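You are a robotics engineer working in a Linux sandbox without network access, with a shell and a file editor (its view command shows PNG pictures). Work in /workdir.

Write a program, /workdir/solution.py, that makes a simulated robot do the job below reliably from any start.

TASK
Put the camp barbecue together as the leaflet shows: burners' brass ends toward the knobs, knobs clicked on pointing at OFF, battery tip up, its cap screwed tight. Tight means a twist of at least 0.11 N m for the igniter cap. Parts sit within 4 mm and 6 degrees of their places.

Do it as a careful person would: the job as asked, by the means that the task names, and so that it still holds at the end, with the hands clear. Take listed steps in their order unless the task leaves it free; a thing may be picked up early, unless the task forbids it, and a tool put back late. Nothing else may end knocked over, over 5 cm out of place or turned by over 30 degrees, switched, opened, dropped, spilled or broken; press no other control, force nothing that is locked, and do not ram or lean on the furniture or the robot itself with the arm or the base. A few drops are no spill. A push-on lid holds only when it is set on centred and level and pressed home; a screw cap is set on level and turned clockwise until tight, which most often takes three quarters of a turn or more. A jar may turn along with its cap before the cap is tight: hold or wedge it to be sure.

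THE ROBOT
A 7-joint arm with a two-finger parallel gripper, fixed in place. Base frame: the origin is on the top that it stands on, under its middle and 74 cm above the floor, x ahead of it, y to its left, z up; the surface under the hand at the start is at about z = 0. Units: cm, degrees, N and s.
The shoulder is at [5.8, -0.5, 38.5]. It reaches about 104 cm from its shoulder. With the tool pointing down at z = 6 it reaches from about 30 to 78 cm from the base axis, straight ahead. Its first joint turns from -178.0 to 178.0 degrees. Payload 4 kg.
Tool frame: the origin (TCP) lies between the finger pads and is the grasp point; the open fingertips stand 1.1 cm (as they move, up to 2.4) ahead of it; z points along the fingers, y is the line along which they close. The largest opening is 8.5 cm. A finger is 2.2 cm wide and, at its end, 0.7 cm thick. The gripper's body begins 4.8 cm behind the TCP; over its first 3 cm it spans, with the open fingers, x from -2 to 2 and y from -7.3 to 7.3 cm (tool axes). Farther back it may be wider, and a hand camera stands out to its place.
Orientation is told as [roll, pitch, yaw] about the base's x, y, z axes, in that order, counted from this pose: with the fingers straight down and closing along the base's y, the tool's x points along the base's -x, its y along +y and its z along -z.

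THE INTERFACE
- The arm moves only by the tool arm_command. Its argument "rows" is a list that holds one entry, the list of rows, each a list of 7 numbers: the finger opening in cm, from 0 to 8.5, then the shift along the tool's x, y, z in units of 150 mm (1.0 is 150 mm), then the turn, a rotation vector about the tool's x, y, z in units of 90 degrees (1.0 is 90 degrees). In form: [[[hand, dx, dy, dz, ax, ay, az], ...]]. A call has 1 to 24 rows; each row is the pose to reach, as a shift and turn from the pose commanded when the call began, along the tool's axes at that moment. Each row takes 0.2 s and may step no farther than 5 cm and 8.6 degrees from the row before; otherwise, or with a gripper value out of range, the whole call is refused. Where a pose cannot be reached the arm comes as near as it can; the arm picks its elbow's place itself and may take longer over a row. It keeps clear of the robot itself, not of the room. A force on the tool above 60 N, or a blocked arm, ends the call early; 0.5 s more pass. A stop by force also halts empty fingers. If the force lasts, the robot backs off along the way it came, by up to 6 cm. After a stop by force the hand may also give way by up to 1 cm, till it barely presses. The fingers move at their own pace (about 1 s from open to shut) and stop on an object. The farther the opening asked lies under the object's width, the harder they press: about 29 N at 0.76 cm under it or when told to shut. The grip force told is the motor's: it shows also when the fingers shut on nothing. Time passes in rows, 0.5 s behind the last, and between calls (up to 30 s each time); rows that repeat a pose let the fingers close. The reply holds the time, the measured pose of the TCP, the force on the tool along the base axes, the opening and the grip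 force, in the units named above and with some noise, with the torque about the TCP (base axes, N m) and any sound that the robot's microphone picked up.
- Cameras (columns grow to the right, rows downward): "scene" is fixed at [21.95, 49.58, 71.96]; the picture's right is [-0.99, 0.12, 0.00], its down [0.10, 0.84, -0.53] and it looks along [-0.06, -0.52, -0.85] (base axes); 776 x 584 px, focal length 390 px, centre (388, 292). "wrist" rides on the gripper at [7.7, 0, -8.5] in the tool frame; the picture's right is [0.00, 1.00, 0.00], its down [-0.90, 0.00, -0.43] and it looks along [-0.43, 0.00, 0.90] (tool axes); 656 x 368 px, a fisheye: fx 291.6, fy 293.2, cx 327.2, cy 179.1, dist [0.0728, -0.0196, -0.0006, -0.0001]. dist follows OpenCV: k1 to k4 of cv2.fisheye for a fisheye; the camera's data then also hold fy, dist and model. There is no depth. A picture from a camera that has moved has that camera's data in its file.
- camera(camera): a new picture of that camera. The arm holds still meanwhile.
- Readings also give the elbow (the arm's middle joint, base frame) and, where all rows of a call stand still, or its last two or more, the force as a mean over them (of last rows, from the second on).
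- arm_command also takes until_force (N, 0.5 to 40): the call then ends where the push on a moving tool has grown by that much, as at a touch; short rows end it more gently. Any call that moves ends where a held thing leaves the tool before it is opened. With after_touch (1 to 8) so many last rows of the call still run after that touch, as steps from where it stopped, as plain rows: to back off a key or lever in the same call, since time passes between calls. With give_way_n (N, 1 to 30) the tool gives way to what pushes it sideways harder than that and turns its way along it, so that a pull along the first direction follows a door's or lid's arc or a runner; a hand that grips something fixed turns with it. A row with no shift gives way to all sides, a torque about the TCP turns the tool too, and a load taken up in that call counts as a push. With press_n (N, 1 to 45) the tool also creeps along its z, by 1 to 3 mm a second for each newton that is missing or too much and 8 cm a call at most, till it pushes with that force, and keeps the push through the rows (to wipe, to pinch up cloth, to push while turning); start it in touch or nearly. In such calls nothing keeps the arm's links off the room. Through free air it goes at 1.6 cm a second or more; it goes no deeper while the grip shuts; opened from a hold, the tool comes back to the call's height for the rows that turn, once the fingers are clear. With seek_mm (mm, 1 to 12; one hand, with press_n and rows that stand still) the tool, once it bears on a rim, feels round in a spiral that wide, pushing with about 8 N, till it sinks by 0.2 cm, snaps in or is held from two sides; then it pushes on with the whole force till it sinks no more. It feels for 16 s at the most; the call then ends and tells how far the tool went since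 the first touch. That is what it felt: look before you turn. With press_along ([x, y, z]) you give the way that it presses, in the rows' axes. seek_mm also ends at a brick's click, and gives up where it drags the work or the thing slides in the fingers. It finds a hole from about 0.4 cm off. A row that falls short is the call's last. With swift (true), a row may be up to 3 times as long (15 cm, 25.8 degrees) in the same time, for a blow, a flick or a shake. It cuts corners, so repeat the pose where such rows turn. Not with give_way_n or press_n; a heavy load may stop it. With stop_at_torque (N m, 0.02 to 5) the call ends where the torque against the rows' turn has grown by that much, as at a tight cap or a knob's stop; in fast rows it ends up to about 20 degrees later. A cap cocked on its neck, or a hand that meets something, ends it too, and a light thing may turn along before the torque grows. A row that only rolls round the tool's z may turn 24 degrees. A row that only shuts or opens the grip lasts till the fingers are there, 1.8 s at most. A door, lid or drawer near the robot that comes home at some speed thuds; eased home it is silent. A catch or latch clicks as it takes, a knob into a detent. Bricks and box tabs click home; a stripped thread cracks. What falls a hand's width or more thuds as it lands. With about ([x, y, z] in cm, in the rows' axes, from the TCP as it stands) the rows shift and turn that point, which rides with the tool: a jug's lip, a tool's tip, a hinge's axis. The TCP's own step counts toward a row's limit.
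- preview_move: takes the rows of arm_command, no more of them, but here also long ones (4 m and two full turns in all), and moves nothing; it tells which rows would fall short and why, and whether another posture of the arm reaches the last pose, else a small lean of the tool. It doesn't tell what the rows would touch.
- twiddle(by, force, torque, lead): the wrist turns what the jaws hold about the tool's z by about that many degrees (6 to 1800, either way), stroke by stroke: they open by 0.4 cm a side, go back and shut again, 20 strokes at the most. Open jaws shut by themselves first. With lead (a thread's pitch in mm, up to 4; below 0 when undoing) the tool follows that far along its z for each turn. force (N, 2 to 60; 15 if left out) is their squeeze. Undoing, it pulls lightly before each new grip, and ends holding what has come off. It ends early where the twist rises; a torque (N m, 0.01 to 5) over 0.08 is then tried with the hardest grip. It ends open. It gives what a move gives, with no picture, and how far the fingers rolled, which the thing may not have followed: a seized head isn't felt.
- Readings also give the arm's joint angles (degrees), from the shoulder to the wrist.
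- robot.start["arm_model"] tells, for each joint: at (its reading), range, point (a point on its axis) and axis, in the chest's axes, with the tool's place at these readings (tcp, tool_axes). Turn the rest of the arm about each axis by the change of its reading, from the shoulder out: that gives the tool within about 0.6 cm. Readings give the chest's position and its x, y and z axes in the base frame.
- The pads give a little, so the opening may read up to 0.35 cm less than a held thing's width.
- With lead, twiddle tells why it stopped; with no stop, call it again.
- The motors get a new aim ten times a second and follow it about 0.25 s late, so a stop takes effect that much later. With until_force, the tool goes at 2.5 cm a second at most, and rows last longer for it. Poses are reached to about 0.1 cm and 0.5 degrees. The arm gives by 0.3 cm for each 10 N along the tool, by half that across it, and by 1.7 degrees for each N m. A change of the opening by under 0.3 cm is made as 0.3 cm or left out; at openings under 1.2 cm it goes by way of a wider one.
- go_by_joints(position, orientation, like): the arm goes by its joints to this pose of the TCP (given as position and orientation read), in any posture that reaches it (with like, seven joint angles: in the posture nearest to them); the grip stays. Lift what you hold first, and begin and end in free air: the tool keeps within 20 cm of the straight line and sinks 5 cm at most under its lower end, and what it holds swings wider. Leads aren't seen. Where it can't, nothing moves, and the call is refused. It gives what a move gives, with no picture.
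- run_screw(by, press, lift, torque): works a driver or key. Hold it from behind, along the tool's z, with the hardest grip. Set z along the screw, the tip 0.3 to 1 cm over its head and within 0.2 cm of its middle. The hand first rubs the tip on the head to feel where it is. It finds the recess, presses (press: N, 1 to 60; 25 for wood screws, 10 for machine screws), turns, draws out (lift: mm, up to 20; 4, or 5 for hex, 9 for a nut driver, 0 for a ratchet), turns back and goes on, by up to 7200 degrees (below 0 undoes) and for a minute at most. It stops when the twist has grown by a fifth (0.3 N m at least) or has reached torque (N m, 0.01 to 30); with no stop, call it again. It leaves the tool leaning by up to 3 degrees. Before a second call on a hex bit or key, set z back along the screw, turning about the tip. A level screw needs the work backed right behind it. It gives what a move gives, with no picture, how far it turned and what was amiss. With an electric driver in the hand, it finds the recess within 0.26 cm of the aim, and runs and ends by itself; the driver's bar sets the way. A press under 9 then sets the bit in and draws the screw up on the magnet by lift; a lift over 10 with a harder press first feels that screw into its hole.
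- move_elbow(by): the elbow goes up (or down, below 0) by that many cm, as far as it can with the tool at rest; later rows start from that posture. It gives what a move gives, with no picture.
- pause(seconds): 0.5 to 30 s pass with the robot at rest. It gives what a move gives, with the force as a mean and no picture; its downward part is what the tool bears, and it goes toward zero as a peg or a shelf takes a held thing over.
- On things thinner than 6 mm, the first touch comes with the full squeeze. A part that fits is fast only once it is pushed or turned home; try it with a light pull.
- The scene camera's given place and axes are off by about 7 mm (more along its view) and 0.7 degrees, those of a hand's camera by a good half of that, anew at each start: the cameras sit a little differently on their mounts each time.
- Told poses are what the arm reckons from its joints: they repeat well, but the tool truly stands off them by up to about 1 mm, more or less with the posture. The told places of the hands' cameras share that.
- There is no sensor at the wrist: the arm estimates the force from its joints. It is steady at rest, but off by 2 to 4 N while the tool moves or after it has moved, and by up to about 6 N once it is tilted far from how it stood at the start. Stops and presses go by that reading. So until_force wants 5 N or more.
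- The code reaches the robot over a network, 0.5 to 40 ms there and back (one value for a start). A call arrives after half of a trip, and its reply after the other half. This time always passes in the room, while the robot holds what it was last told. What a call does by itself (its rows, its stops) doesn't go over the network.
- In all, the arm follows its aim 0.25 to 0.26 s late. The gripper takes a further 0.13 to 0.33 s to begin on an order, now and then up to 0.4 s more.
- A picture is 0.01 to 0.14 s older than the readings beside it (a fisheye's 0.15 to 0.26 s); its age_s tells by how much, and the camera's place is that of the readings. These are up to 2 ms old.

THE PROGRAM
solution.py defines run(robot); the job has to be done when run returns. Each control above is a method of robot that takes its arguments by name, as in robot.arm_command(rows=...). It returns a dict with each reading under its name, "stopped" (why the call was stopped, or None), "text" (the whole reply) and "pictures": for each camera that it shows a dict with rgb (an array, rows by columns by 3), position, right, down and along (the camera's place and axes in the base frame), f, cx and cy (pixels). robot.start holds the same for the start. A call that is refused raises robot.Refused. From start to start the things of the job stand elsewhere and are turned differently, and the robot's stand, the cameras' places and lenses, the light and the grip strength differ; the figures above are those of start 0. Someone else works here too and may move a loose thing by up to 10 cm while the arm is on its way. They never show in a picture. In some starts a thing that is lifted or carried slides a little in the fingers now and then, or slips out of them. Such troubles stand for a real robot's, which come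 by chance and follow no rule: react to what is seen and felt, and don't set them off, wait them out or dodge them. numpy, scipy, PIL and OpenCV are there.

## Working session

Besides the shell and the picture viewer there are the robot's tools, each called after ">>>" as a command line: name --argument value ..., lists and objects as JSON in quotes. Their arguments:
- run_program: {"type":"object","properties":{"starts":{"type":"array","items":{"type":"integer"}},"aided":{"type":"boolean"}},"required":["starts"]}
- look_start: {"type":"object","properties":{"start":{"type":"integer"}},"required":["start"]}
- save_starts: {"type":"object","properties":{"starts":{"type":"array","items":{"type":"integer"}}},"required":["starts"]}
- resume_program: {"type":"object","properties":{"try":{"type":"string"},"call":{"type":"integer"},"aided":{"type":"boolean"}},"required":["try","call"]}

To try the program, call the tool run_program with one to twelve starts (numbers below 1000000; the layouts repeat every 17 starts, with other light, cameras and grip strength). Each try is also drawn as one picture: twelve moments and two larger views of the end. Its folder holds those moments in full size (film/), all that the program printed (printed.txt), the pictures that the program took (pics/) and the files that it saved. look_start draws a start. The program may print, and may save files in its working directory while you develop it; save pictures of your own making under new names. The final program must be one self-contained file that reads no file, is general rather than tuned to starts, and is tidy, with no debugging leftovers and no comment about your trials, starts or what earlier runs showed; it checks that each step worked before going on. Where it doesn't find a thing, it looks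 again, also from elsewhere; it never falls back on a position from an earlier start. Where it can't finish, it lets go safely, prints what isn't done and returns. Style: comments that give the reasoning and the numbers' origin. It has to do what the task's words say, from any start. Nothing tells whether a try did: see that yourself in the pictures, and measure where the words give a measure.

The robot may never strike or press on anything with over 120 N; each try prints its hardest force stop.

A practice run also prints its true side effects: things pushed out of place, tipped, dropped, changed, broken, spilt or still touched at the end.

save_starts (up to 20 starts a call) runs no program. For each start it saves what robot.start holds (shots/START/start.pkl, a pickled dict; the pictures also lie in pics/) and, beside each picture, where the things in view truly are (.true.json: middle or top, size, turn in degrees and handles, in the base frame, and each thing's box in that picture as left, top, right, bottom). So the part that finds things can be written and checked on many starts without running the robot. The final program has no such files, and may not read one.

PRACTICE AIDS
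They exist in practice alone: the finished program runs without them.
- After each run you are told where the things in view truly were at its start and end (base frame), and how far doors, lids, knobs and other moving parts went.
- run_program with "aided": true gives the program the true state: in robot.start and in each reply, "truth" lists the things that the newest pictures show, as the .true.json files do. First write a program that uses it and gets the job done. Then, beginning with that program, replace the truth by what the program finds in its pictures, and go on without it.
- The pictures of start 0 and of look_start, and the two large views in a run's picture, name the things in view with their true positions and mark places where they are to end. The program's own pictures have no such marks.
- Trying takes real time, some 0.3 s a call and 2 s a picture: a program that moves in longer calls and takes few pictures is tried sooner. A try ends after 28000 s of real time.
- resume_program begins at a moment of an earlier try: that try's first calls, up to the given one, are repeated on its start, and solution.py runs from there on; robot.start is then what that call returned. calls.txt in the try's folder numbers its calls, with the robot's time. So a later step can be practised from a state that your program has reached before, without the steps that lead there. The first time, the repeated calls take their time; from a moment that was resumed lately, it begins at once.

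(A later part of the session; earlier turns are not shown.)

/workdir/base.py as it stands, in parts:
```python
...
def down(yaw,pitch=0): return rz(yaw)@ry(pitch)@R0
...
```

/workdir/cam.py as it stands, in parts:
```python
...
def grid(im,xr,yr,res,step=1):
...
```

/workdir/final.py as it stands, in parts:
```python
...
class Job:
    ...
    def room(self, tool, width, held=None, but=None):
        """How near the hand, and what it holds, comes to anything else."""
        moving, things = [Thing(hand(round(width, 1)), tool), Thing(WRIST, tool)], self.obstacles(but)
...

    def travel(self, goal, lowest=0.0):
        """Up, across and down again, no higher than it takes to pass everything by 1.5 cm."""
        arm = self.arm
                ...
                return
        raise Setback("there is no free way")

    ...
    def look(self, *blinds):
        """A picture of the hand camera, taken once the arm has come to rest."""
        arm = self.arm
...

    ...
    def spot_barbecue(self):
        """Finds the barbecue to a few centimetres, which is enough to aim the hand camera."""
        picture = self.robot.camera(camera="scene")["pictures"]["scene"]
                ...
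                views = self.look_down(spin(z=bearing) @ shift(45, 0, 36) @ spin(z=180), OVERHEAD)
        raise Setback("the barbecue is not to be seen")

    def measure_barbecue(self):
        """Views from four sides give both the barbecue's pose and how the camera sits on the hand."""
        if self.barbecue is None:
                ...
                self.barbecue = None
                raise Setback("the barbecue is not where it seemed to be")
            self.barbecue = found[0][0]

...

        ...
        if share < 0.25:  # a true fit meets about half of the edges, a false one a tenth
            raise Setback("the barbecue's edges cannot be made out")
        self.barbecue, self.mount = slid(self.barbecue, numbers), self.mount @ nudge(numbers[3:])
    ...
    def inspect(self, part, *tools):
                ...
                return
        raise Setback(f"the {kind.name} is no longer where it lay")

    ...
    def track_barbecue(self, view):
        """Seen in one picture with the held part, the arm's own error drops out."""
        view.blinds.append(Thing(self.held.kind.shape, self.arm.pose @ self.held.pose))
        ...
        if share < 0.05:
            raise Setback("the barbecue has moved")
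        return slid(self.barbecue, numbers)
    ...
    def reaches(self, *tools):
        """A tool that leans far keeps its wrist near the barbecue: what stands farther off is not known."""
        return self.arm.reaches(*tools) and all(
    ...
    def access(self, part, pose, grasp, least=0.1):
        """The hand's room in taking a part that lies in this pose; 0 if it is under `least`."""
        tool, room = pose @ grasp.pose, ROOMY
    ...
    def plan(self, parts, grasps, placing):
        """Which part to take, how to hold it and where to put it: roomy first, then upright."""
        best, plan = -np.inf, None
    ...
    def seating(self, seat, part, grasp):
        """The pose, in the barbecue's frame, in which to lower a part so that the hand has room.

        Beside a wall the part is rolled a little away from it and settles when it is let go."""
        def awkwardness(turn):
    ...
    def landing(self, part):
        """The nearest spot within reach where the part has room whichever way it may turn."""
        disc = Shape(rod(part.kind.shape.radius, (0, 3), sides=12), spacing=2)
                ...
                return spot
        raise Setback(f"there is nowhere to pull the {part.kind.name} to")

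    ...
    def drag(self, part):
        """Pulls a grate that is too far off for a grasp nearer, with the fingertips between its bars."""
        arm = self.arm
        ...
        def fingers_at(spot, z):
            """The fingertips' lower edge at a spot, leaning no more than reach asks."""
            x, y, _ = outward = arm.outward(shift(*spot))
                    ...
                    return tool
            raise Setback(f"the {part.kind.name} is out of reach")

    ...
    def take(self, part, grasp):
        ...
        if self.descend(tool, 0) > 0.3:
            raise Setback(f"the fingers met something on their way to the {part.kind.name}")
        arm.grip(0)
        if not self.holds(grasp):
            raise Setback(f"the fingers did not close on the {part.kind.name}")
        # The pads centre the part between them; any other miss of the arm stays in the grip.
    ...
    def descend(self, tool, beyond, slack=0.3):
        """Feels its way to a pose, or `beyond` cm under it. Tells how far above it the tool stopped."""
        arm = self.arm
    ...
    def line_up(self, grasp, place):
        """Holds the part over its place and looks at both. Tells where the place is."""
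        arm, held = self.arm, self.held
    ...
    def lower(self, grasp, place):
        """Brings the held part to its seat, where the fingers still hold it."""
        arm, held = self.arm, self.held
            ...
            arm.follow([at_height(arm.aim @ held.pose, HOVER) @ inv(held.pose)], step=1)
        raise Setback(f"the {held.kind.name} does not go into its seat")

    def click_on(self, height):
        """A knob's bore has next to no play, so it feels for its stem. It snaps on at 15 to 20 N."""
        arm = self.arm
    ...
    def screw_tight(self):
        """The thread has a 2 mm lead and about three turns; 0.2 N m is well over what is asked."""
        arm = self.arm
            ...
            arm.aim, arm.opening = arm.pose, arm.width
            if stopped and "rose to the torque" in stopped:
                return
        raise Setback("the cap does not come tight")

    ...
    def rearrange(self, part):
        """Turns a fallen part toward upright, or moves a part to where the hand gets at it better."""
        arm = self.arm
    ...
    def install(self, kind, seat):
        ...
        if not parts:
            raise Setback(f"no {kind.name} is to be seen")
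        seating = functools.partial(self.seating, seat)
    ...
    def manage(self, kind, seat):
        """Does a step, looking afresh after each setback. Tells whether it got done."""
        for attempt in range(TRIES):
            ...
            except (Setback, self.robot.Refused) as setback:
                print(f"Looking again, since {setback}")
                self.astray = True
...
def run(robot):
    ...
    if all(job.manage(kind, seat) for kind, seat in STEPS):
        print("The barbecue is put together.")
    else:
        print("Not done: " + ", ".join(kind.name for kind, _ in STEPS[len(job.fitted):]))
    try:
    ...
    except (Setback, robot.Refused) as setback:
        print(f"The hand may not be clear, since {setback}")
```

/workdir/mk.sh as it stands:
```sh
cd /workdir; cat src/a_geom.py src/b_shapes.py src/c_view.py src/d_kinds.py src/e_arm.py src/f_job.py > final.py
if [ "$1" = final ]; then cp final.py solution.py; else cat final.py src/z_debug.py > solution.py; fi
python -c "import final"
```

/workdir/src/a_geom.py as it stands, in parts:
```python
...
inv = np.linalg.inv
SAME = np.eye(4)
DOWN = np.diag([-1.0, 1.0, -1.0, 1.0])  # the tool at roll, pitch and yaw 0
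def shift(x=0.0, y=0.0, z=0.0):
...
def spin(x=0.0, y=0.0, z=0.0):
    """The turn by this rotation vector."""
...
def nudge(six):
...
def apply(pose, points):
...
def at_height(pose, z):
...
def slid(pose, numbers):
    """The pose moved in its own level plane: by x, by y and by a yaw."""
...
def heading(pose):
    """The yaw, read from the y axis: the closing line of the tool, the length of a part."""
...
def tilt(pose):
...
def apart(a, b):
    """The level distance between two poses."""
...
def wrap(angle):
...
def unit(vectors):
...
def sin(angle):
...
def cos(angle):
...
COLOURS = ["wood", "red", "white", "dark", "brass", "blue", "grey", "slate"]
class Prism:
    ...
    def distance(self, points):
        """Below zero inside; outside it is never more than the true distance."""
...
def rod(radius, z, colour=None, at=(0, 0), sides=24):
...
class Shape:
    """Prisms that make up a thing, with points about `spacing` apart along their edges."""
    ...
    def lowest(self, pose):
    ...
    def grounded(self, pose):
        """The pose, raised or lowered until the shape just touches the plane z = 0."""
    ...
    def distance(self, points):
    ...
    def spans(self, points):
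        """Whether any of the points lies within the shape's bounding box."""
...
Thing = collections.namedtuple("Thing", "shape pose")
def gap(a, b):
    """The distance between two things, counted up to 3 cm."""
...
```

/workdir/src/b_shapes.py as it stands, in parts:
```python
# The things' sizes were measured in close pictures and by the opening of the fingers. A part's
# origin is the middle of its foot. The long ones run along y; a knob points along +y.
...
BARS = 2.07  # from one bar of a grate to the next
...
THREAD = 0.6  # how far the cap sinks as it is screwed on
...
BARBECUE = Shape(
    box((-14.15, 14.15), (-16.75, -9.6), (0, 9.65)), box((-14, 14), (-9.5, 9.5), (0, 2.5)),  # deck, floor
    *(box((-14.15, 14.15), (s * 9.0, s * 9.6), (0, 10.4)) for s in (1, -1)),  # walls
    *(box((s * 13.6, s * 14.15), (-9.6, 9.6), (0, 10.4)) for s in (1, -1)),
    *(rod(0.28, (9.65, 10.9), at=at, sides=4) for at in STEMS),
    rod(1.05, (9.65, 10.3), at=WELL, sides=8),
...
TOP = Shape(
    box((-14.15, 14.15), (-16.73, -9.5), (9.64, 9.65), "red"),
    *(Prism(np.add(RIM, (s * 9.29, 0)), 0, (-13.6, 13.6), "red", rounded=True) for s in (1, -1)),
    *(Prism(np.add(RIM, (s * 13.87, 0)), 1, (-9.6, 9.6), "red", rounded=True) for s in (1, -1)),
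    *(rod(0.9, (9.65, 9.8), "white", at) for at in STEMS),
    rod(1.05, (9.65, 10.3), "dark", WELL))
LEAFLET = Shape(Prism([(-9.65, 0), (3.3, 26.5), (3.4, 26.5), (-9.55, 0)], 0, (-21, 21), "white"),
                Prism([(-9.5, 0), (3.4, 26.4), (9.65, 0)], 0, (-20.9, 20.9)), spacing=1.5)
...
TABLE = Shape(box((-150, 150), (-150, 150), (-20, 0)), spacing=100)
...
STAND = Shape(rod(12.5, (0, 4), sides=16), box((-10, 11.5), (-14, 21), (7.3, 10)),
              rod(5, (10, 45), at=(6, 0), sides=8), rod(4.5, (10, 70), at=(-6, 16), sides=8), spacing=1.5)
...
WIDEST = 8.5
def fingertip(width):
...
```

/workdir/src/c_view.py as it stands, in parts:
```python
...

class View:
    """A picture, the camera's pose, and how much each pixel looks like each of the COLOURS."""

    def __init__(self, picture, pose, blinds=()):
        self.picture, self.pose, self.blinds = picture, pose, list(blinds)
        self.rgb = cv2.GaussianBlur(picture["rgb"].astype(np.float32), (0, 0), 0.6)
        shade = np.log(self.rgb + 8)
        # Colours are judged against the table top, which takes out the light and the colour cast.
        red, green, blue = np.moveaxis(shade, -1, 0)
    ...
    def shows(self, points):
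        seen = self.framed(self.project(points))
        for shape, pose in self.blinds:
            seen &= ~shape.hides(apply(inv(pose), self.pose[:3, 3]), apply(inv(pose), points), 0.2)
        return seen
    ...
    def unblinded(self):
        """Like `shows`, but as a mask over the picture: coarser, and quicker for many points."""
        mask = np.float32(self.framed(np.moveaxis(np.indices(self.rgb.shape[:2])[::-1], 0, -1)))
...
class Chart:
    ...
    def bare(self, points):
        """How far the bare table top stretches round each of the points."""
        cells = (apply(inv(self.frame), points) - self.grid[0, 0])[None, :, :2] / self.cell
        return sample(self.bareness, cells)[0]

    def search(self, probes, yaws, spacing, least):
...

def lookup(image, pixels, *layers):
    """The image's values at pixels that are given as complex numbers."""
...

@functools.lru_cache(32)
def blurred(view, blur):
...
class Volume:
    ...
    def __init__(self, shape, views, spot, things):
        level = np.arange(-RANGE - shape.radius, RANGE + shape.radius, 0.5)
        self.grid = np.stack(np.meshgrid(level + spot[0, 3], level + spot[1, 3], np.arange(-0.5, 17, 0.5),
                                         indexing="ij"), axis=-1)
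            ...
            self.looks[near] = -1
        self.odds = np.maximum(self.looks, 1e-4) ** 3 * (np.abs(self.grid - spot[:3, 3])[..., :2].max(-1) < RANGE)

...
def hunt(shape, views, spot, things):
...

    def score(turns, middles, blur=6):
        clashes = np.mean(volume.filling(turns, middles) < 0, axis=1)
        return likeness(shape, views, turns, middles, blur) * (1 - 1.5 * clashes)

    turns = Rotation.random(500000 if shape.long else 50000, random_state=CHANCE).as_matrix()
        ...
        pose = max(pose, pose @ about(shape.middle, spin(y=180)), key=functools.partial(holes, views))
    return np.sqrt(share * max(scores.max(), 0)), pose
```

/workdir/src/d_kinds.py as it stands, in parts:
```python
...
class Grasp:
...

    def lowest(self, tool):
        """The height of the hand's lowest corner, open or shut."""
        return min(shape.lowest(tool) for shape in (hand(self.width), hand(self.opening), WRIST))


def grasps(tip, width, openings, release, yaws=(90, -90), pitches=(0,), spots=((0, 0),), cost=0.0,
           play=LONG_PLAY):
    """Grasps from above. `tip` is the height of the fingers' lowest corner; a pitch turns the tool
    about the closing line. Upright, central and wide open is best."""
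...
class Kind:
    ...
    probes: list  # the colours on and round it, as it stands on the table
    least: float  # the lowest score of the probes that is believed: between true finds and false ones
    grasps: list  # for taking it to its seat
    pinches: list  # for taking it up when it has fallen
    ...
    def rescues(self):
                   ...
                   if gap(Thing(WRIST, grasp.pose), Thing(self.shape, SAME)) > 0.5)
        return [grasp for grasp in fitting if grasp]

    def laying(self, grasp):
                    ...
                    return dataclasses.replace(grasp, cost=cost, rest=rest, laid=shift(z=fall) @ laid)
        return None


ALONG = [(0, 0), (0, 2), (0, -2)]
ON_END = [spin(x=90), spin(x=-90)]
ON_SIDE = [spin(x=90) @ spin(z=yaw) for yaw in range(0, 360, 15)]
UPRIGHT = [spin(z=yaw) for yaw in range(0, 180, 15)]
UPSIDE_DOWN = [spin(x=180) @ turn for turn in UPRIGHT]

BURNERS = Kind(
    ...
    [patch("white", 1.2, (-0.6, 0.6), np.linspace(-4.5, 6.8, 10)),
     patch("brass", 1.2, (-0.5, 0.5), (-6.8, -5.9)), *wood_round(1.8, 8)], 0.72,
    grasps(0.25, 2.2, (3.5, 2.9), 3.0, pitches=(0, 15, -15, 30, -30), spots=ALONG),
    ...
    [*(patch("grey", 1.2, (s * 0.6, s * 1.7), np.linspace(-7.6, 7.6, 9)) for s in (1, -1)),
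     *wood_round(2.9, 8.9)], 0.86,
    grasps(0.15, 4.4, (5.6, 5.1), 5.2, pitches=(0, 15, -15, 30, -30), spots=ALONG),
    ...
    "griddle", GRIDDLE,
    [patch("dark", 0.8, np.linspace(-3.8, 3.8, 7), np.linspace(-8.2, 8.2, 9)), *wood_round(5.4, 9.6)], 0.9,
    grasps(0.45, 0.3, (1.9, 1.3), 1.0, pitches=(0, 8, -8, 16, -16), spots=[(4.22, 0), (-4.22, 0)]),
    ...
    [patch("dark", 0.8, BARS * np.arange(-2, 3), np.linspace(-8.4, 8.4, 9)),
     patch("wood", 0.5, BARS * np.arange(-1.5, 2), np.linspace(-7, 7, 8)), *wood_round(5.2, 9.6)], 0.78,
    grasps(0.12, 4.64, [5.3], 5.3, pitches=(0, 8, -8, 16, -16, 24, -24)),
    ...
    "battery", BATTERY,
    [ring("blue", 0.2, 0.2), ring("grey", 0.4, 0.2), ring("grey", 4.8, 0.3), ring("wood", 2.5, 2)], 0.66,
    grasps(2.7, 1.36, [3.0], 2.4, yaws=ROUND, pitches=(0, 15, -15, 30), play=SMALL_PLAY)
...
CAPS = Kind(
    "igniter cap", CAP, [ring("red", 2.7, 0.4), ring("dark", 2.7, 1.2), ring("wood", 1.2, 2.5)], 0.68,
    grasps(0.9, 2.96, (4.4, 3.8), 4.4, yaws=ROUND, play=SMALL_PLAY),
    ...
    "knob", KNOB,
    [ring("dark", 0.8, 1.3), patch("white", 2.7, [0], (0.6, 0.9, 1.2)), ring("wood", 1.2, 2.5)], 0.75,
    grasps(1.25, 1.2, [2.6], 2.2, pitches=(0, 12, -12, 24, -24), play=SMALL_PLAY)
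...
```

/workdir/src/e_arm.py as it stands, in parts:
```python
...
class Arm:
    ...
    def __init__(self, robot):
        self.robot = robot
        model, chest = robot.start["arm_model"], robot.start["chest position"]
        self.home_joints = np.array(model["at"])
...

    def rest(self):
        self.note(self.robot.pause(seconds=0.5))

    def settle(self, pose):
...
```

```bash
cd /workdir && grep -n "guesses" old/src_0730/*.py | head; python - <<'E'
import re
s=open('src/c_view.py').read()
s=s.replace('''    """A picture, the camera's pose, and how much each pixel looks like each of the COLOURS."""

    def __init__(self, picture, pose, blinds=()):
        self.picture, self.pose, self.blinds = picture, pose, list(blinds)
''','''    """A picture, the camera's pose, and how much each pixel looks like each of the COLOURS."""

    def __init__(self, picture, pose, blinds=()):
        self.picture, self.pose = picture, pose
        self.blinds = list(blinds)  # things in front of all that is looked for
        self.screens = []  # things that may be in front of it or behind it
''')
s=s.replace('''        seen = self.framed(self.project(points))
        for shape, pose in self.blinds:
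''','''        seen = self.framed(self.project(points))
        for shape, pose in self.blinds + self.screens:
''')
s=s.replace('''        """Like `shows`, but as a mask over the picture: coarser, and quicker for many points."""''','''        """A mask of what the blinds leave of the picture: coarser than `shows`, but quicker."""''')
a=s.index('def lookup('); b=s.index('@functools.lru_cache(32)')
lk=s[a:b]; s=s[:a]+s[b:]
s=s.replace('class View:',lk+'class View:')
s=s.replace('''        cells = (apply(inv(self.frame), points) - self.grid[0, 0])[None, :, :2] / self.cell
        return sample(self.bareness, cells)[0]
''','''        return lookup(self.bareness, (apply(inv(self.frame), points) - self.grid[0, 0]) @ [1, 1j, 0] / self.cell)
''')
s=s.replace("np.meshgrid(level + spot[0, 3], level + spot[1, 3],","np.meshgrid(level + spot[0], level + spot[1],").replace("np.abs(self.grid - spot[:3, 3])","np.abs(self.grid - spot)")
s=s.replace('''    def score(turns, middles, blur=6):
        clashes = np.mean(volume.filling(turns, middles) < 0, axis=1)
        return likeness(shape, views, turns, middles, blur) * (1 - 1.5 * clashes)
''','''    def score(turns, middles, blur):
        clashes = np.mean(volume.filling(turns, middles) < 0, axis=1)
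        return likeness(shape, views, turns, middles, blur) * np.maximum(1 - 1.5 * clashes, 0)
''')
s=s.replace('''    return np.sqrt(share * max(scores.max(), 0)), pose
''','''    return np.sqrt(share * score(pose[None, :3, :3], apply(pose, [shape.middle]), 1.5)[0]), pose
''')
open('src/c_view.py','w').write(s)

s=open('src/a_geom.py').read(); open('src/a_geom.py','w').write(s)
s=open('src/b_shapes.py').read()
s=re.sub(r'BLOCK = Shape.*\n','',s); open('src/b_shapes.py','w').write(s)
s=open('src/d_kinds.py').read()
s=re.sub(r'BLOCK_PROBES = .*\n','',s)
s=s.replace('''    least: float  # the lowest score of the probes that is believed: between true finds and false ones
''','''    # The lowest scores that are believed; each lies between those of true finds and of false ones.
    least: float  # of the probes
    sure: float  # of a hunt; a close look is asked for 0.7 of it
''')
for name,old,new in (('burner','*wood_round(1.8, 8)], 0.72,','*wood_round(1.8, 8)], 0.72, 0.42,'),('g','*wood_round(2.9, 8.9)], 0.86,','*wood_round(2.9, 8.9)], 0.86, 0.27,'),('gr','*wood_round(5.4, 9.6)], 0.9,','*wood_round(5.4, 9.6)], 0.9, 0.4,'),('grate','*wood_round(5.2, 9.6)], 0.78,','*wood_round(5.2, 9.6)], 0.78, 0.4,'),('b','ring("wood", 2.5, 2)], 0.66,','ring("wood", 2.5, 2)], 0.66, 0.38,'),('c','ring("wood", 1.2, 2.5)], 0.68,','ring("wood", 1.2, 2.5)], 0.68, 0.45,'),('k','ring("wood", 1.2, 2.5)], 0.75,','ring("wood", 1.2, 2.5)], 0.75, 0.45,')):
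    assert s.count(old)==1,old; s=s.replace(old,new)
s=s.replace('''    def lowest(self, tool):
        """The height of the hand's lowest corner, open or shut."""
        return min(shape.lowest(tool) for shape in (hand(self.width), hand(self.opening), WRIST))
''','''    def lowest(self, tool):
        """The height of the hand's lowest corner, open or shut."""
        return min(shape.lowest(tool) for shape in (hand(self.width), hand(self.opening), WRIST))

    def suits(self, pose):
        """Whether the table leaves room for this grasp on a part in that pose."""
        return tilt(pose @ self.pose) > 180 - STEEPEST and self.lowest(pose @ self.pose) > 0.05
''')
s=s.replace("        return [grasp for grasp in fitting if grasp]\n","        return sorted((grasp for grasp in fitting if grasp), key=lambda grasp: grasp.cost)\n")
s=s.replace('''        return None


ALONG''','''        return None

    def sequels(self, grasp):
        """The best few grasps that get the part further once this one has laid it down."""
        better = [other for other in self.rescues if other.rest < grasp.rest] or self.grasps[:1]
        return list(itertools.islice((other for other in better if other.suits(grasp.laid)), 4))


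ALONG''')
open('src/d_kinds.py','w').write(s)

s=open('src/e_arm.py').read()
s=s.replace('''    def rest(self):
        self.note(self.robot.pause(seconds=0.5))
''','''    def creep(self, poses):
        """Goes where nothing should be in the way. 15 N is well over the force reading's drift."""
        if self.follow(poses, step=0.5, until_force=15):
            raise Setback("something is in the hand's way")

    def rest(self, seconds=0.5):
        self.note(self.robot.pause(seconds=seconds))
''')
open('src/e_arm.py','w').write(s)
E
cat > src/f_job.py <<'E'
# ----------------------------------------------------------------------------------------------
# The job.
# ----------------------------------------------------------------------------------------------

OVERHEAD = 31  # the fingers pass over the leaflet, which at 26.5 cm is the tallest thing around
CLEAR = 21  # they pass over a part that has fallen into the barbecue and sticks up from it
HOVER = 13  # a held part passes over the knobs that are already on, whose tops are at 12.5 cm
BACK = 3.5  # the tool comes and goes this far along its own axis, which frees the fingertips
ROOMY = 0.8  # four times the error of a measured pose: more room makes a grasp no safer
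# Where to offer a part to its seat, try after try, in steps of about the seats' play.
FEELERS = [(0, 0), (0, 0), (0, 0.2), (0, -0.2), (0.2, 0), (-0.2, 0), (0, 0.4), (0, -0.4)]
TRIES = 12  # for each step; pulling a part nearer or turning it over takes one, too


@dataclasses.dataclass(eq=False)
class Part:
    kind: Kind
    pose: np.ndarray

    def thing(self, frame=SAME):
        return Thing(self.kind.shape, frame @ self.pose)

    def middle(self):
        return apply(self.pose, self.kind.shape.middle)

    def upright(self):
        """Whether it stands on the table as it should, to twice the error of a hunt."""
        return tilt(self.pose) < 4 and abs(self.pose[2, 3]) < 0.4

    def among(self, parts):
        return any(part.kind is self.kind and apart(part.pose, self.pose) < 0.7 for part in parts)


class Job:
    def __init__(self, robot):
        self.robot, self.arm = robot, Arm(robot)
        self.mount = MOUNT
        self.barbecue = None  # its pose
        self.chart = None  # of the table
        self.fixed = [Thing(STAND, SAME)]
        self.loose = []  # parts whose poses are known
        self.leads = []  # kinds of missing parts, each with a spot to hunt round
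        self.fitted = []  # parts in their seats, with poses in the barbecue's frame
        self.held = None  # the part in the hand, with its pose in the tool frame
        self.grasp = None  # how it is held
        self.tried = []  # the tool poses of the grasps so far; another go prefers another grasp
        self.astray = True  # whether all has to be looked at afresh

    def wanted(self):
        return collections.Counter(kind for kind, _ in STEPS[len(self.fitted):])

    def missing(self):
        return self.wanted() - collections.Counter(part.kind for part in self.loose)

    # Keeping clear.

    def obstacles(self, but=None):
        things = self.fixed + [part.thing() for part in self.loose if part is not but]
        if self.barbecue is not None:
            things += [Thing(BARBECUE, self.barbecue)] + [part.thing(self.barbecue) for part in self.fitted]
        return things

    def room(self, tool, width, held=None, but=None):
        """How near the hand, and what it holds, comes to anything else."""
        moving, things = [Thing(hand(round(width, 1)), tool), Thing(WRIST, tool)], self.obstacles(but)
        if held:
            moving.append(held.thing(tool))
            things.append(Thing(TABLE, SAME))
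        return min((gap(one, other) for other in things for one in moving
                    if apart(tool, other.pose) < other.shape.radius + 40), default=3.0)

    def travel(self, goal, lowest=0.0):
        """Up, across and down again, no higher than it takes to pass everything by 1.5 cm."""
        arm = self.arm
        way = [arm.aim, *arm.sweep(goal), goal]
        slope = np.linspace(arm.aim[2, 3], goal[2, 3], len(way))
        for height in np.arange(max(lowest, slope.min()), 48, 1.0):
            path = [arm.drawn_in(at_height(pose, max(height, z))) for pose, z in zip(way, slope)]
            if all(self.room(pose, arm.width, self.held) > 1.5 for pose in path):
                arm.follow(path + [goal], step=2 if self.held else 4)
                return
        raise Setback("there is no free way")

    # Looking.

    def look(self):
        """A picture of the hand camera, taken once the arm has come to rest."""
        arm = self.arm
        arm.rest()
        picture = self.robot.camera(camera="wrist")["pictures"]["wrist"]
        view = View(picture, arm.pose @ self.mount, [Thing(hand(round(arm.width, 1)), arm.pose)])
        view.screens = [Thing(BARBECUE, self.barbecue)] if self.barbecue is not None else []
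        return view

    def look_down(self, pose, lowest=0.0):
        """A list of one view from about this pose, leaned or raised as reach and room ask; or of none."""
        arm = self.arm
        arm.grip(WIDEST)
        for rise, lean in itertools.product((0, 5, 10), (0, 10, -10, 20, -20, 30, 40)):
            tool = arm.leaned(shift(z=rise) @ pose @ DOWN, lean)
            if arm.reaches(tool) and self.room(tool, WIDEST) > 1.6:
                self.travel(tool, lowest)
                arm.raise_elbow()
                return [self.look()]
        return []

    def spot_barbecue(self):
        """Finds the barbecue to a few centimetres, which is enough to aim the hand camera."""
        picture = self.robot.camera(camera="scene")["pictures"]["scene"]
        pose = np.eye(4)
        pose[:3] = np.transpose([picture[key] for key in ("right", "down", "along", "position")])
        views = [View(picture, pose)]
        for bearing in (0, 40, -40, None):
            chart = Chart(views, shift(45, 0), (55, 70), 1.0)
            for pose, _ in chart.search(BARBECUE_PROBES, np.arange(0, 360, 6), 15, 0.55):
                return pose
            if bearing is not None:
                views = self.look_down(spin(z=bearing) @ shift(45, 0, 36) @ spin(z=180), OVERHEAD)
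        raise Setback("the barbecue is not to be seen")

    def measure_barbecue(self):
        """Views from four sides give both the barbecue's pose and how the camera sits on the hand."""
        if self.barbecue is None:
            self.barbecue = self.spot_barbecue()
        views = []
        for x, y, z, yaw in ((0, -3, 30, -90), (-4, -4, 30, 0), (5, -4, 24, 180), (0, -8, CLEAR, 90)):
            views += self.look_down(self.barbecue @ shift(x, y, z) @ spin(z=yaw), 0 if views else OVERHEAD)
            found = Chart(views, self.barbecue, (32, 32), 0.5).search(
                BARBECUE_PROBES, np.arange(0, 360, 2), 15, 0.5)
            if not found:
                self.barbecue = None
                raise Setback("the barbecue is not where it seemed to be")
            self.barbecue = found[0][0]
        for view in views:
            view.screens = []

        def place(numbers, view):
            return view.pose @ inv(view.pose @ nudge(numbers[3:])) @ slid(self.barbecue, numbers)

        numbers, share = fit(TOP, views, place, [2, 2, 3, 1, 1, 1, 2, 2, 2], (16, 12, 8, 5, 3, 2, 2))
        if share < 0.25:  # a true fit meets about half of the edges, a false one a tenth
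            raise Setback("the barbecue's edges cannot be made out")
        self.barbecue, self.mount = slid(self.barbecue, numbers), self.mount @ nudge(numbers[3:])

    def recognise(self):
        """What looks like a wanted part on the chart, best first, each with whether it is believed."""
        finds, parts = [], {}
        for kind in self.wanted():
            yaws = [0] if kind.turns is ROUND else np.arange(0, 360 / len(kind.turns), 30 / kind.shape.radius)
            for spot, score in self.chart.search(kind.probes, yaws, 2.5, 0.7 * kind.least):
                points = apply(spot, kind.shape.points[::5])
                views = sorted(self.chart.views,
                               key=lambda view: apart(view.pose, spot) - 100 * view.shows(points).mean())
                numbers, share = fit(kind.shape, views[:3], lambda numbers, _: slid(spot, numbers),
                                     [1, 1, 0.01 if kind.turns is ROUND else 40], (9, 6, 4, 3, 2))
                finds.append((score > kind.least and share > 0.1, score + share / 4, kind, slid(spot, numbers)))
        for believed, _, kind, pose in sorted(finds, key=lambda find: find[:2], reverse=True):
            # Of two finds that overlap, the weaker one is a misreading of the stronger.
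            core = apply(pose, 0.8 * kind.shape.points)
            if not (any(other.kind.shape.spans(apply(inv(other.pose), core)) for other in parts)
                    or any(other.shape.distance(apply(inv(other.pose), core)).min() < 0
                           for other in self.fixed + [Thing(BARBECUE, self.barbecue)])):
                parts[Part(kind, pose)] = believed
        return parts

    def survey(self, offset):
        """Charts the table and notes the parts on it. What is gone or unsure becomes a lead."""
        views = []
        for x, y in ((26, -2), (52, -22), (26, -24), (0, -24), (-24, -22), (-44, -22), (-36, -6)):
            views += self.look_down(self.barbecue @ shift(x + offset, y + offset / 2, 30) @ spin(z=90))
        for view in views:
            view.blinds += view.screens
        self.chart = Chart(views, self.barbecue @ shift(3, -6), (85, 42), 0.33)
        for pose, _ in self.chart.search(LEAFLET_PROBES, np.arange(-40, 41, 2), 50, 0.75)[:1]:
            self.fixed[1:] = [Thing(LEAFLET, pose)]
        known = [part for part in self.loose if part.upright()]
        for part in self.loose:
            if part not in known:
                self.lose(part)
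        fallen, self.loose = {kind for kind, _ in self.leads}, []
        for part, believed in self.recognise().items():
            # From afar, a part that has fallen over may pass for an upright one.
            if believed and self.missing()[part.kind] and (part.kind not in fallen or part.among(known)):
                self.loose.append(part)
            else:
                self.leads.append((2 - believed, part.kind, part.middle()))
        for part in known:
            if not part.among(self.loose):
                self.lose(part)

    def lose(self, part):
        """Notes where to hunt for a part: under where it was last, and then farther round."""
        spot = np.minimum(part.middle(), [np.inf, np.inf, 7.5])  # half-way up the tallest place it may be in
        self.leads += [(0, part.kind, spot), (4, part.kind, spot)]
        self.leads += [(3, part.kind, spot + 1.4 * RANGE * np.array([cos(way), sin(way), 0])) for way in ROUND[::2]]

    def follow_leads(self):
        self.leads.sort(key=lambda lead: lead[0])
        while self.leads:
            _, kind, spot = self.leads[0]
            if self.missing()[kind]:
                self.examine(kind, spot)
            del self.leads[0]

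    def examine(self, kind, spot):
        """Hunts for a part in views from four sides. A find counts once the views are centred on it."""
        for _ in range(3):
            above = shift(*spot[:2], max(spot[2], 3) + 15) @ spin(z=heading(self.barbecue) + 20)
            views = [view for yaw in range(0, 360, 90)  # set off sideways, so that the fingers hide little
                     for view in self.look_down(above @ spin(z=yaw) @ shift(y=6), CLEAR)]
            sureness, pose = hunt(kind.shape, views, spot, self.obstacles()) if views[1:] else (0, None)
            if sureness < 0.8 * kind.sure:
                return
            part = Part(kind, pose)
            if sureness > kind.sure and np.linalg.norm(part.middle() - spot) < 4:
                if part.upright():
                    part.pose = shift(*pose[:2, 3]) @ spin(z=heading(pose))
                self.loose.append(part)
                return
            spot = part.middle()

    def remeasure(self, part):
        """A last look at an upright part from just over it: someone may have moved it."""
        kind, view, finds = part.kind, self.look(), []
        # Several beginnings, lest the outline settle on the next facet.
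        for aside, reaches in itertools.product((0, 0.3, -0.3), [(20, 14, 9, 6, 4, 3, 2), (3, 3, 3, 2)]):
            pose = part.pose @ shift(aside)
            numbers, share = fit(kind.shape, [view], lambda numbers, _: slid(pose, numbers),
                                 [1, 1, 0.01 if kind.turns is ROUND else 20], reaches)
            finds.append((share, slid(pose, numbers)))
        _, pose = max(finds, key=lambda find: find[0])
        if apart(pose, part.pose) > 1 or confirms(view, kind.shape, pose) < 0.7 * kind.sure:
            raise Setback(f"the {kind.name} is no longer where it lay")
        part.pose = pose

    def measure_held(self, view):
        tool, held, shape = self.arm.pose, self.held, self.held.kind.shape
        if not self.holds():
            raise Setback(f"the {held.kind.name} has slipped")
        view.screens = []
        numbers, _ = fit(shape, [view], lambda numbers, _: tool @ nudge(numbers) @ held.pose,
                         self.grasp.play, (32, 24, 14, 8, 5, 3, 2)[0 if shape.long else 2:])
        if shape.long and confirms(view, shape, tool @ nudge(numbers) @ held.pose) < 0.13:  # a third of usual
            raise Setback(f"the {held.kind.name} does not sit in the fingers as it should")
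        held.pose = nudge(numbers) @ held.pose

    def track_barbecue(self, view):
        """Seen in one picture with the held part, the arm's own error drops out."""
        view.screens = [self.held.thing(self.arm.pose)] + [part.thing(self.barbecue) for part in self.fitted]
        numbers, _ = fit(TOP, [view], lambda numbers, _: slid(self.barbecue, numbers), [0.1] * 3, (8, 5, 3, 2))
        # Half of the usual share, which is less once the griddle hides the rim.
        if confirms(view, TOP, slid(self.barbecue, numbers)) < (0.2 if self.wanted()[GRIDDLES] else 0.1):
            raise Setback("the barbecue has moved")
        return slid(self.barbecue, numbers)

    def check_seat(self):
        """Looks at the part that was let go last. If it is not in its seat, it is hunted for."""
        part = self.fitted[-1]
        kind, seat = part.kind, self.barbecue @ part.pose @ shift(z=-THREAD * (part.kind is CAPS))
        yaw = np.copysign(90, wrap(heading(self.arm.aim) - heading(seat)))
        views = self.look_down(at_height(seat, CLEAR) @ spin(z=yaw))
        if not views:
            raise Setback(f"the {kind.name}'s seat cannot be looked at")
        numbers, share = fit(kind.shape, views, lambda numbers, _: seat @ nudge(numbers), [0.5, 0.5, 0.3, 2, 2, 10])
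        # Even a flame guard, dark in the dark firebox, shows twice this share. A small part is
        # centred by its socket, but one view tells its place less well.
        play = 0.4 if kind.shape.long else 0.7
        seated = share > 0.05 and np.linalg.norm(numbers[:3]) < play and np.linalg.norm(numbers[3:]) < 5
        if not seated:
            self.fitted.pop()
        self.follow_leads()
        return seated

    # Planning.

    def reaches(self, *tools):
        """A tool that leans far keeps its wrist near the barbecue: what stands farther off is not known."""
        return self.arm.reaches(*tools) and all(
            apart(tool @ shift(*self.arm.wrist), self.barbecue) < 62 for tool in tools if tilt(tool) < 145)

    def access(self, part, pose, grasp, least=0.1):
        """The hand's room in taking a part that lies in this pose; 0 if it is under `least`."""
        tool, room = pose @ grasp.pose, ROOMY
        if least >= ROOMY or not grasp.suits(pose):
            return 0
        way = [tool] + [shift(z=z) @ tool @ shift(z=-BACK) for z in (0, 4, 8)]
        for step in way:
            if room > least:
                room = min(room, self.room(step, grasp.opening, but=part))
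        return room if room > least and self.reaches(way[0], way[-1]) else 0

    def plan(self, parts, grasps, placing):
        """Which part to take, how to hold it and where to put it: roomy first, then upright."""
        best, plan = -np.inf, None
        for part, grasp in itertools.product(parts, sorted(grasps, key=lambda grasp: grasp.cost)):
            repeats = sum(np.abs(part.pose @ grasp.pose - tool).max() < 0.4 for tool in self.tried)
            cost = grasp.cost + 0.3 * repeats
            room = self.access(part, part.pose, grasp, max(best + cost, 0.1))
            place = placing(part, grasp) if room else None
            if place is not None and room - cost - tilt(place) / 40 > best:
                best, plan = room - cost - tilt(place) / 40, (part, grasp, place)
        return plan

    def seating(self, seat, part, grasp):
        """The pose, in the barbecue's frame, in which to lower a part so that the hand has room.

        Beside a wall the part is rolled a little away from it and settles when it is let go."""
        def awkwardness(turn):
            if part.kind.turns is ROUND:  # the camera to the front, where it sees most
                return abs(wrap(heading(spin(z=turn) @ grasp.pose) - 90))
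            return abs(wrap(heading(self.barbecue) + turn - heading(part.pose)))

        rolls = (0, 3, 6, 9, 12) if part.kind.shape.long else [0]
        for roll, turn in itertools.product(rolls, sorted(part.kind.turns, key=awkwardness)):
            place = seat @ part.kind.shape.grounded(spin(y=-np.sign(seat[0, 3]) * roll) @ spin(z=turn))
            tool = shift(z=part.kind.drop) @ self.barbecue @ place @ grasp.pose
            if (all(self.room(shift(z=z) @ tool, grasp.release, but=part) > 0.2 for z in (0, 2, 4))
                    and self.arm.reaches(tool)):
                return place
        return None

    def clearing(self, part, grasp):
        """A bare spot on the table to lay a part on, and from which a better grasp can take it."""
        shape, sequels = part.kind.shape, part.kind.sequels(grasp)
        x, y, _ = self.chart.grid[::6, ::6].reshape(-1, 3).T
        spots = apply(self.chart.frame, np.c_[x, y, 0 * x])
        spots = spots[np.abs(np.linalg.norm(spots, axis=1) - 53) < 17]  # the easy part of the reach
        options = []
        for yaw in ROUND if sequels else ():
            outline = apply(spin(z=yaw) @ grasp.laid, shape.points[::len(shape.points) // 40])
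            turning = abs(wrap(yaw + heading(grasp.laid @ grasp.pose) - heading(part.pose @ grasp.pose)))
            bare = self.chart.bare(spots[:, None] + outline).min(axis=1)
            merit = np.minimum(bare, 6) - np.linalg.norm(spots - part.middle(), axis=1) / 20 - turning / 180
            options += [(merit[i], shift(*spots[i]) @ spin(z=yaw)) for i in np.argsort(-merit)[:20:4] if bare[i] > 1]
        for _, spot in sorted(options, key=lambda option: -option[0]):
            laid = spot @ grasp.laid
            if (all(gap(Thing(shape, laid), other) > 1.5 for other in self.obstacles(but=part))
                    and self.access(part, laid, grasp, 0.7)
                    and any(self.access(part, laid, other, 0.7) for other in sequels)):
                return spot
        return None

    def way_up(self, tool):
        """How to lift the held part: straight up, or else drawn aside, as from under a handle."""
        def room(way):
            poses = way + [shift(z=z) @ way[-1] for z in (2, 4, 6, 8)]
            return min(0.5, *(self.room(pose, self.arm.width, self.held) for pose in poses))

        over = tool @ shift(z=-BACK)
        ways = [[shift(z=BACK) @ tool], [over]]
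        ways += [[over, shift(far * cos(way), far * sin(way)) @ over] for far in (2.5, 5) for way in ROUND]
        return ways[0] if room(ways[0]) > 0.3 else max(ways, key=room)

    def landing(self, part):
        """The nearest spot within reach where the part has room whichever way it may turn."""
        disc = Shape(rod(part.kind.shape.radius, (0, 3), sides=12), spacing=2)
        for far, way in itertools.product(range(5, 45, 2), range(0, 360, 10)):
            spot = shift(far * cos(way), far * sin(way)) @ shift(*part.pose[:3, 3])
            if (self.arm.reaches(shift(*2 * self.arm.outward(spot)) @ spot @ spin(z=180) @ DOWN)
                    and apart(spot, SAME) < apart(part.pose, SAME)
                    and all(gap(Thing(disc, spot), other) > 0.3 for other in self.obstacles(but=part))):
                return spot
        raise Setback(f"there is nowhere to pull the {part.kind.name} to")

    # Handling.

    def drag(self, part):
        """Pulls a grate that is too far off for a grasp nearer, with the fingertips between its bars."""
        arm = self.arm
        pull = self.landing(part)[:3, 3] - part.pose[:3, 3]
        across, along, _ = -arm.outward(part.pose) @ part.pose[:3, :3]
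        # Where the bars run toward the robot, the fingers straddle one; else they share a slot.
        straddle = abs(along) > 0.5
        opening = BARS / abs(along) - 0.7 if straddle else 0
        lead = apply(part.pose, (np.sign(across) * BARS * (1 if straddle else 1.5), 5 * along, 0))
        corner = shift(-1.1, 0, fingertip(opening))

        def fingers_at(spot, z):
            """The fingertips' lower edge at a spot, leaning no more than reach asks."""
            x, y, _ = outward = arm.outward(shift(*spot))
            facing = shift(*spot[:2], z) @ spin(z=np.degrees(np.arctan2(-y, -x)))
            for lean in range(10, 56, 5):
                tool = facing @ spin(y=lean) @ DOWN @ inv(corner)
                if arm.reaches(shift(*outward) @ tool):
                    return tool
            raise Setback(f"the {part.kind.name} is out of reach")

        arm.grip(opening)
        self.travel(fingers_at(lead, 4))
        arm.settle(fingers_at(lead, 2))
        arm.follow([fingers_at(lead, 0.3)], step=0.25, until_force=6)
        # Should they have met a bar, 0.4 cm of the arm's give (12 N) drops them into the next slot.
        z = max((arm.pose @ corner)[2, 3] - 0.4, 0.3)
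        path = [fingers_at(lead + way, z) for way in np.linspace(0 * pull, pull + 3 * unit(pull), 16)]
        arm.follow(itertools.takewhile(lambda tool: self.room(tool, opening, but=part) > 1.5, path), step=1)
        arm.follow([shift(z=BACK) @ arm.aim], step=1)
        self.astray = True

    def holds(self):
        return abs(self.arm.width - self.grasp.width) < 0.17 + 0.05 * self.grasp.width

    def take(self, part, grasp):
        arm, self.grasp = self.arm, grasp
        over = part.pose @ grasp.pose @ shift(z=-BACK)
        arm.grip(grasp.opening)
        self.travel(shift(z=8) @ over)
        arm.raise_elbow()
        arm.creep([over])
        if part.upright():
            self.remeasure(part)
        tool = part.pose @ grasp.pose
        arm.settle(tool @ shift(z=-BACK))
        self.tried.append(tool)
        if self.descend(tool, 0) > 0.3:
            raise Setback(f"the fingers met something on their way to the {part.kind.name}")
        arm.grip(0)
        if not self.holds():
            raise Setback(f"the fingers did not close on the {part.kind.name}")
        # The pads centre the part between them; any other miss of the arm stays in the grip.
        x, _, z = apply(inv(arm.pose), tool[:3, 3])
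        self.held = Part(part.kind, shift(x, 0, z) @ inv(grasp.pose))
        self.loose.remove(part)
        arm.creep(self.way_up(tool))

    def descend(self, tool, beyond, slack=0.3):
        """Feels its way to a pose, or `beyond` cm under it. Tells how far above it the tool stopped."""
        arm = self.arm
        for _ in range(2):  # the force reading is rough, so an early stop is tried again
            near = arm.aim[2, 3] < tool[2, 3] + 2
            if near or not arm.follow([shift(z=1.5) @ tool if beyond else tool], step=0.5, until_force=7):
                arm.follow([shift(z=-beyond) @ tool], step=0.2, until_force=6)
            if arm.pose[2, 3] < tool[2, 3] + slack:
                break
        return arm.pose[2, 3] - tool[2, 3]

    def line_up(self, place):
        """Holds the part over its place and looks at both. Tells where the place is."""
        arm, held = self.arm, self.held
        hover = at_height(self.barbecue @ place, HOVER) @ inv(held.pose)
        # A long part's end is lost against the firebox; it shows well over the deck or the table.
        ahead = shift(*5 * unit(hover[:3, 0] * [1, 1, 0])) @ hover
        self.travel(ahead if held.kind.shape.long and arm.reaches(ahead) else hover, hover[2, 3])
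        arm.raise_elbow()
        view = self.look()
        self.measure_held(view)
        return self.track_barbecue(view) @ place

    def lower(self, place):
        """Brings the held part to its seat, where the fingers still hold it."""
        arm, held = self.arm, self.held
        slack = 0.35 + held.kind.drop  # a part that has missed its seat stands 0.4 cm higher or more
        for feeler in FEELERS:
            seat = shift(*self.barbecue[:3, :2] @ feeler) @ self.line_up(place)
            arm.follow([at_height(seat, HOVER) @ inv(held.pose)], step=2)
            arm.settle(at_height(seat, 12 if held.kind is CAPS else 11.3) @ inv(held.pose))
            height = self.descend(seat @ inv(held.pose), 0.8, slack)
            if self.click_on(height) if held.kind is KNOBS else height < slack:
                return
            arm.follow([at_height(arm.aim @ held.pose, HOVER) @ inv(held.pose)], step=1)
        raise Setback(f"the {held.kind.name} does not go into its seat")

    def click_on(self, height):
        """A knob's bore has next to no play, so it feels for its stem. It snaps on at 15 to 20 N."""
        arm = self.arm
        arm.sounds = ""
        arm.press(22, **({"seek_mm": 5} if height > 0.35 else {}))
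        if "snap" not in arm.sounds and (arm.pose @ self.held.pose)[2, 3] < 10.3:
            arm.press(30)
        return "snap" in arm.sounds

    def screw_tight(self):
        """The thread has a 2 mm lead and about three turns; 0.2 N m is well over what is asked."""
        arm = self.arm
        for _ in range(4):
            stopped = arm.note(self.robot.twiddle(by=540, force=20, torque=0.2, lead=2))
            arm.aim, arm.opening = arm.pose, arm.width
            if stopped and "rose to the torque" in stopped:
                return
        raise Setback("the cap does not come tight")

    def let_go(self, opening):
        """Opens and takes the hand up, clear of everything."""
        arm = self.arm
        arm.grip(opening)
        if self.held:
            self.lose(Part(self.held.kind, arm.pose @ self.held.pose))
        self.held = None
        back = arm.drawn_in(arm.aim @ shift(z=-BACK))
        arm.follow([back], step=1)
        arm.follow([arm.drawn_in(at_height(back, max(back[2, 3], CLEAR)))])

    def rearrange(self, parts):
        """Turns a fallen part toward upright, or moves a part to where the hand gets at it better."""
        plan = self.plan(parts, parts[0].kind.rescues, self.clearing)
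        if not plan:
            raise Setback(f"there is no room for the fingers at the {parts[0].kind.name}")
        part, grasp, spot = plan
        self.take(part, grasp)
        tool = spot @ grasp.laid @ inv(self.held.pose)
        self.travel(shift(z=BACK) @ tool)
        self.descend(tool, 0.1)
        self.let_go(grasp.release)
        self.follow_leads()

    def withdraw(self):
        """Puts a held part back where it came from and takes the hand away."""
        arm = self.arm
        arm.rest(1.5)  # fingers that have lost their part shut in this time
        if self.held and arm.opening == 0 and arm.width > 0.12:
            arm.follow([arm.drawn_in(shift(z=BACK) @ arm.aim)], step=1)
            # A part that has swung round in the fingers may hang down by its whole length.
            self.travel(shift(z=8) @ self.tried[-1] @ shift(z=-BACK), 0 if self.holds() else OVERHEAD)
            self.descend(self.tried[-1], 0.5)
        self.let_go(min(max(arm.width + 0.8, 1.3), WIDEST))

    # The steps.

    def install(self, kind, seat):
        """One go at bringing a part to its seat; it may only get as far as making the part ready."""
        parts = sorted((part for part in self.loose if part.kind is kind),
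                       key=lambda part: apart(part.pose, self.barbecue))
        if not parts:
            raise Setback(f"no {kind.name} is to be seen")
        # One that has fallen on the barbecue is in the way of the others.
        parts = [part for part in parts if apply(part.pose, kind.shape.corners)[:, 2].max() > 5.5] or parts
        plan = self.plan(parts, kind.grasps, functools.partial(self.seating, seat))
        if plan:
            part, grasp, place = plan
            self.take(part, grasp)
            self.lower(place)
            if kind is CAPS:
                self.screw_tight()
            self.fitted.append(Part(kind, seat))
            self.let_go(grasp.release)
        elif kind is GRATES and parts[0].upright() and apart(parts[0].pose, SAME) > 70:
            self.drag(parts[0])
        else:
            self.rearrange(parts)

    def take_stock(self, offset):
        if self.barbecue is not None:
            self.withdraw()
        self.measure_barbecue()
        self.survey(offset)
        self.follow_leads()
        self.astray = False

    def manage(self, step):
        """Does a step, looking afresh after each setback. Tells whether it got done."""
        for attempt in range(TRIES):
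            try:
                if self.astray:
                    self.take_stock((0, 0, 6, -6)[attempt % 4])
                if len(self.fitted) == step:
                    self.install(*STEPS[step])
                if len(self.fitted) > step and self.check_seat():
                    return True
            except (Setback, self.robot.Refused) as setback:
                print(f"Looking again, since {setback}")
                self.astray = True
        return False


def run(robot):
    job = Job(robot)
    done = sum(1 for _ in itertools.takewhile(job.manage, range(len(STEPS))))
    if done == len(STEPS):
        print("The barbecue is put together.")
    else:
        print("Not done: " + ", ".join(kind.name for kind, _ in STEPS[done:]))
    try:
        job.withdraw()
    except (Setback, robot.Refused) as setback:
        print(f"The hand may not be clear, since {setback}")
E
sed -i 's/fallen, self.loose = {kind for kind, _ in self.leads}, \[\]/fallen, self.loose = {kind for _, kind, _ in self.leads}, []/' src/f_job.py; sh mk.sh
```

```text
old/src_0730/d_kinds.py:38:    guesses: tuple = (0,)  # yaws that the probes cannot tell apart, but the edges can
old/src_0730/d_kinds.py:120:       turns=(0, 180), guesses=(0, 180))
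old/src_0730/d_kinds.py:123:        *wood_round(1.5, 3.3)], guesses=(0, 180))
old/src_0730/d_kinds.py:124:fallen(CAPS, spin(x=-90), leaning(0.15, 2.96, 0.2, 80), DARK_LUMP, guesses=ROUND)
old/src_0730/d_kinds.py:127:    fallen(KNOBS, spin(x=-90) @ spin(z=lean), leaning(0.2, 3.38, 0.1, 80), DARK_LUMP, guesses=ROUND)
old/src_0730/d_kinds.py:128:fallen(KNOBS, spin(x=-128) @ spin(z=90), leaning(0.15, 3.38, 0, 100), DARK_LUMP, guesses=ROUND)
old/src_0730/d_kinds.py:129:fallen(KNOBS, spin(x=180), leaning(0.6, 3.38, 0, 90, (90, -90)), DARK_LUMP, guesses=ROUND[:6])
old/src_0730/f_job.py:133:                for pose in (spot @ spin(z=yaw) for yaw in kind.guesses):
```

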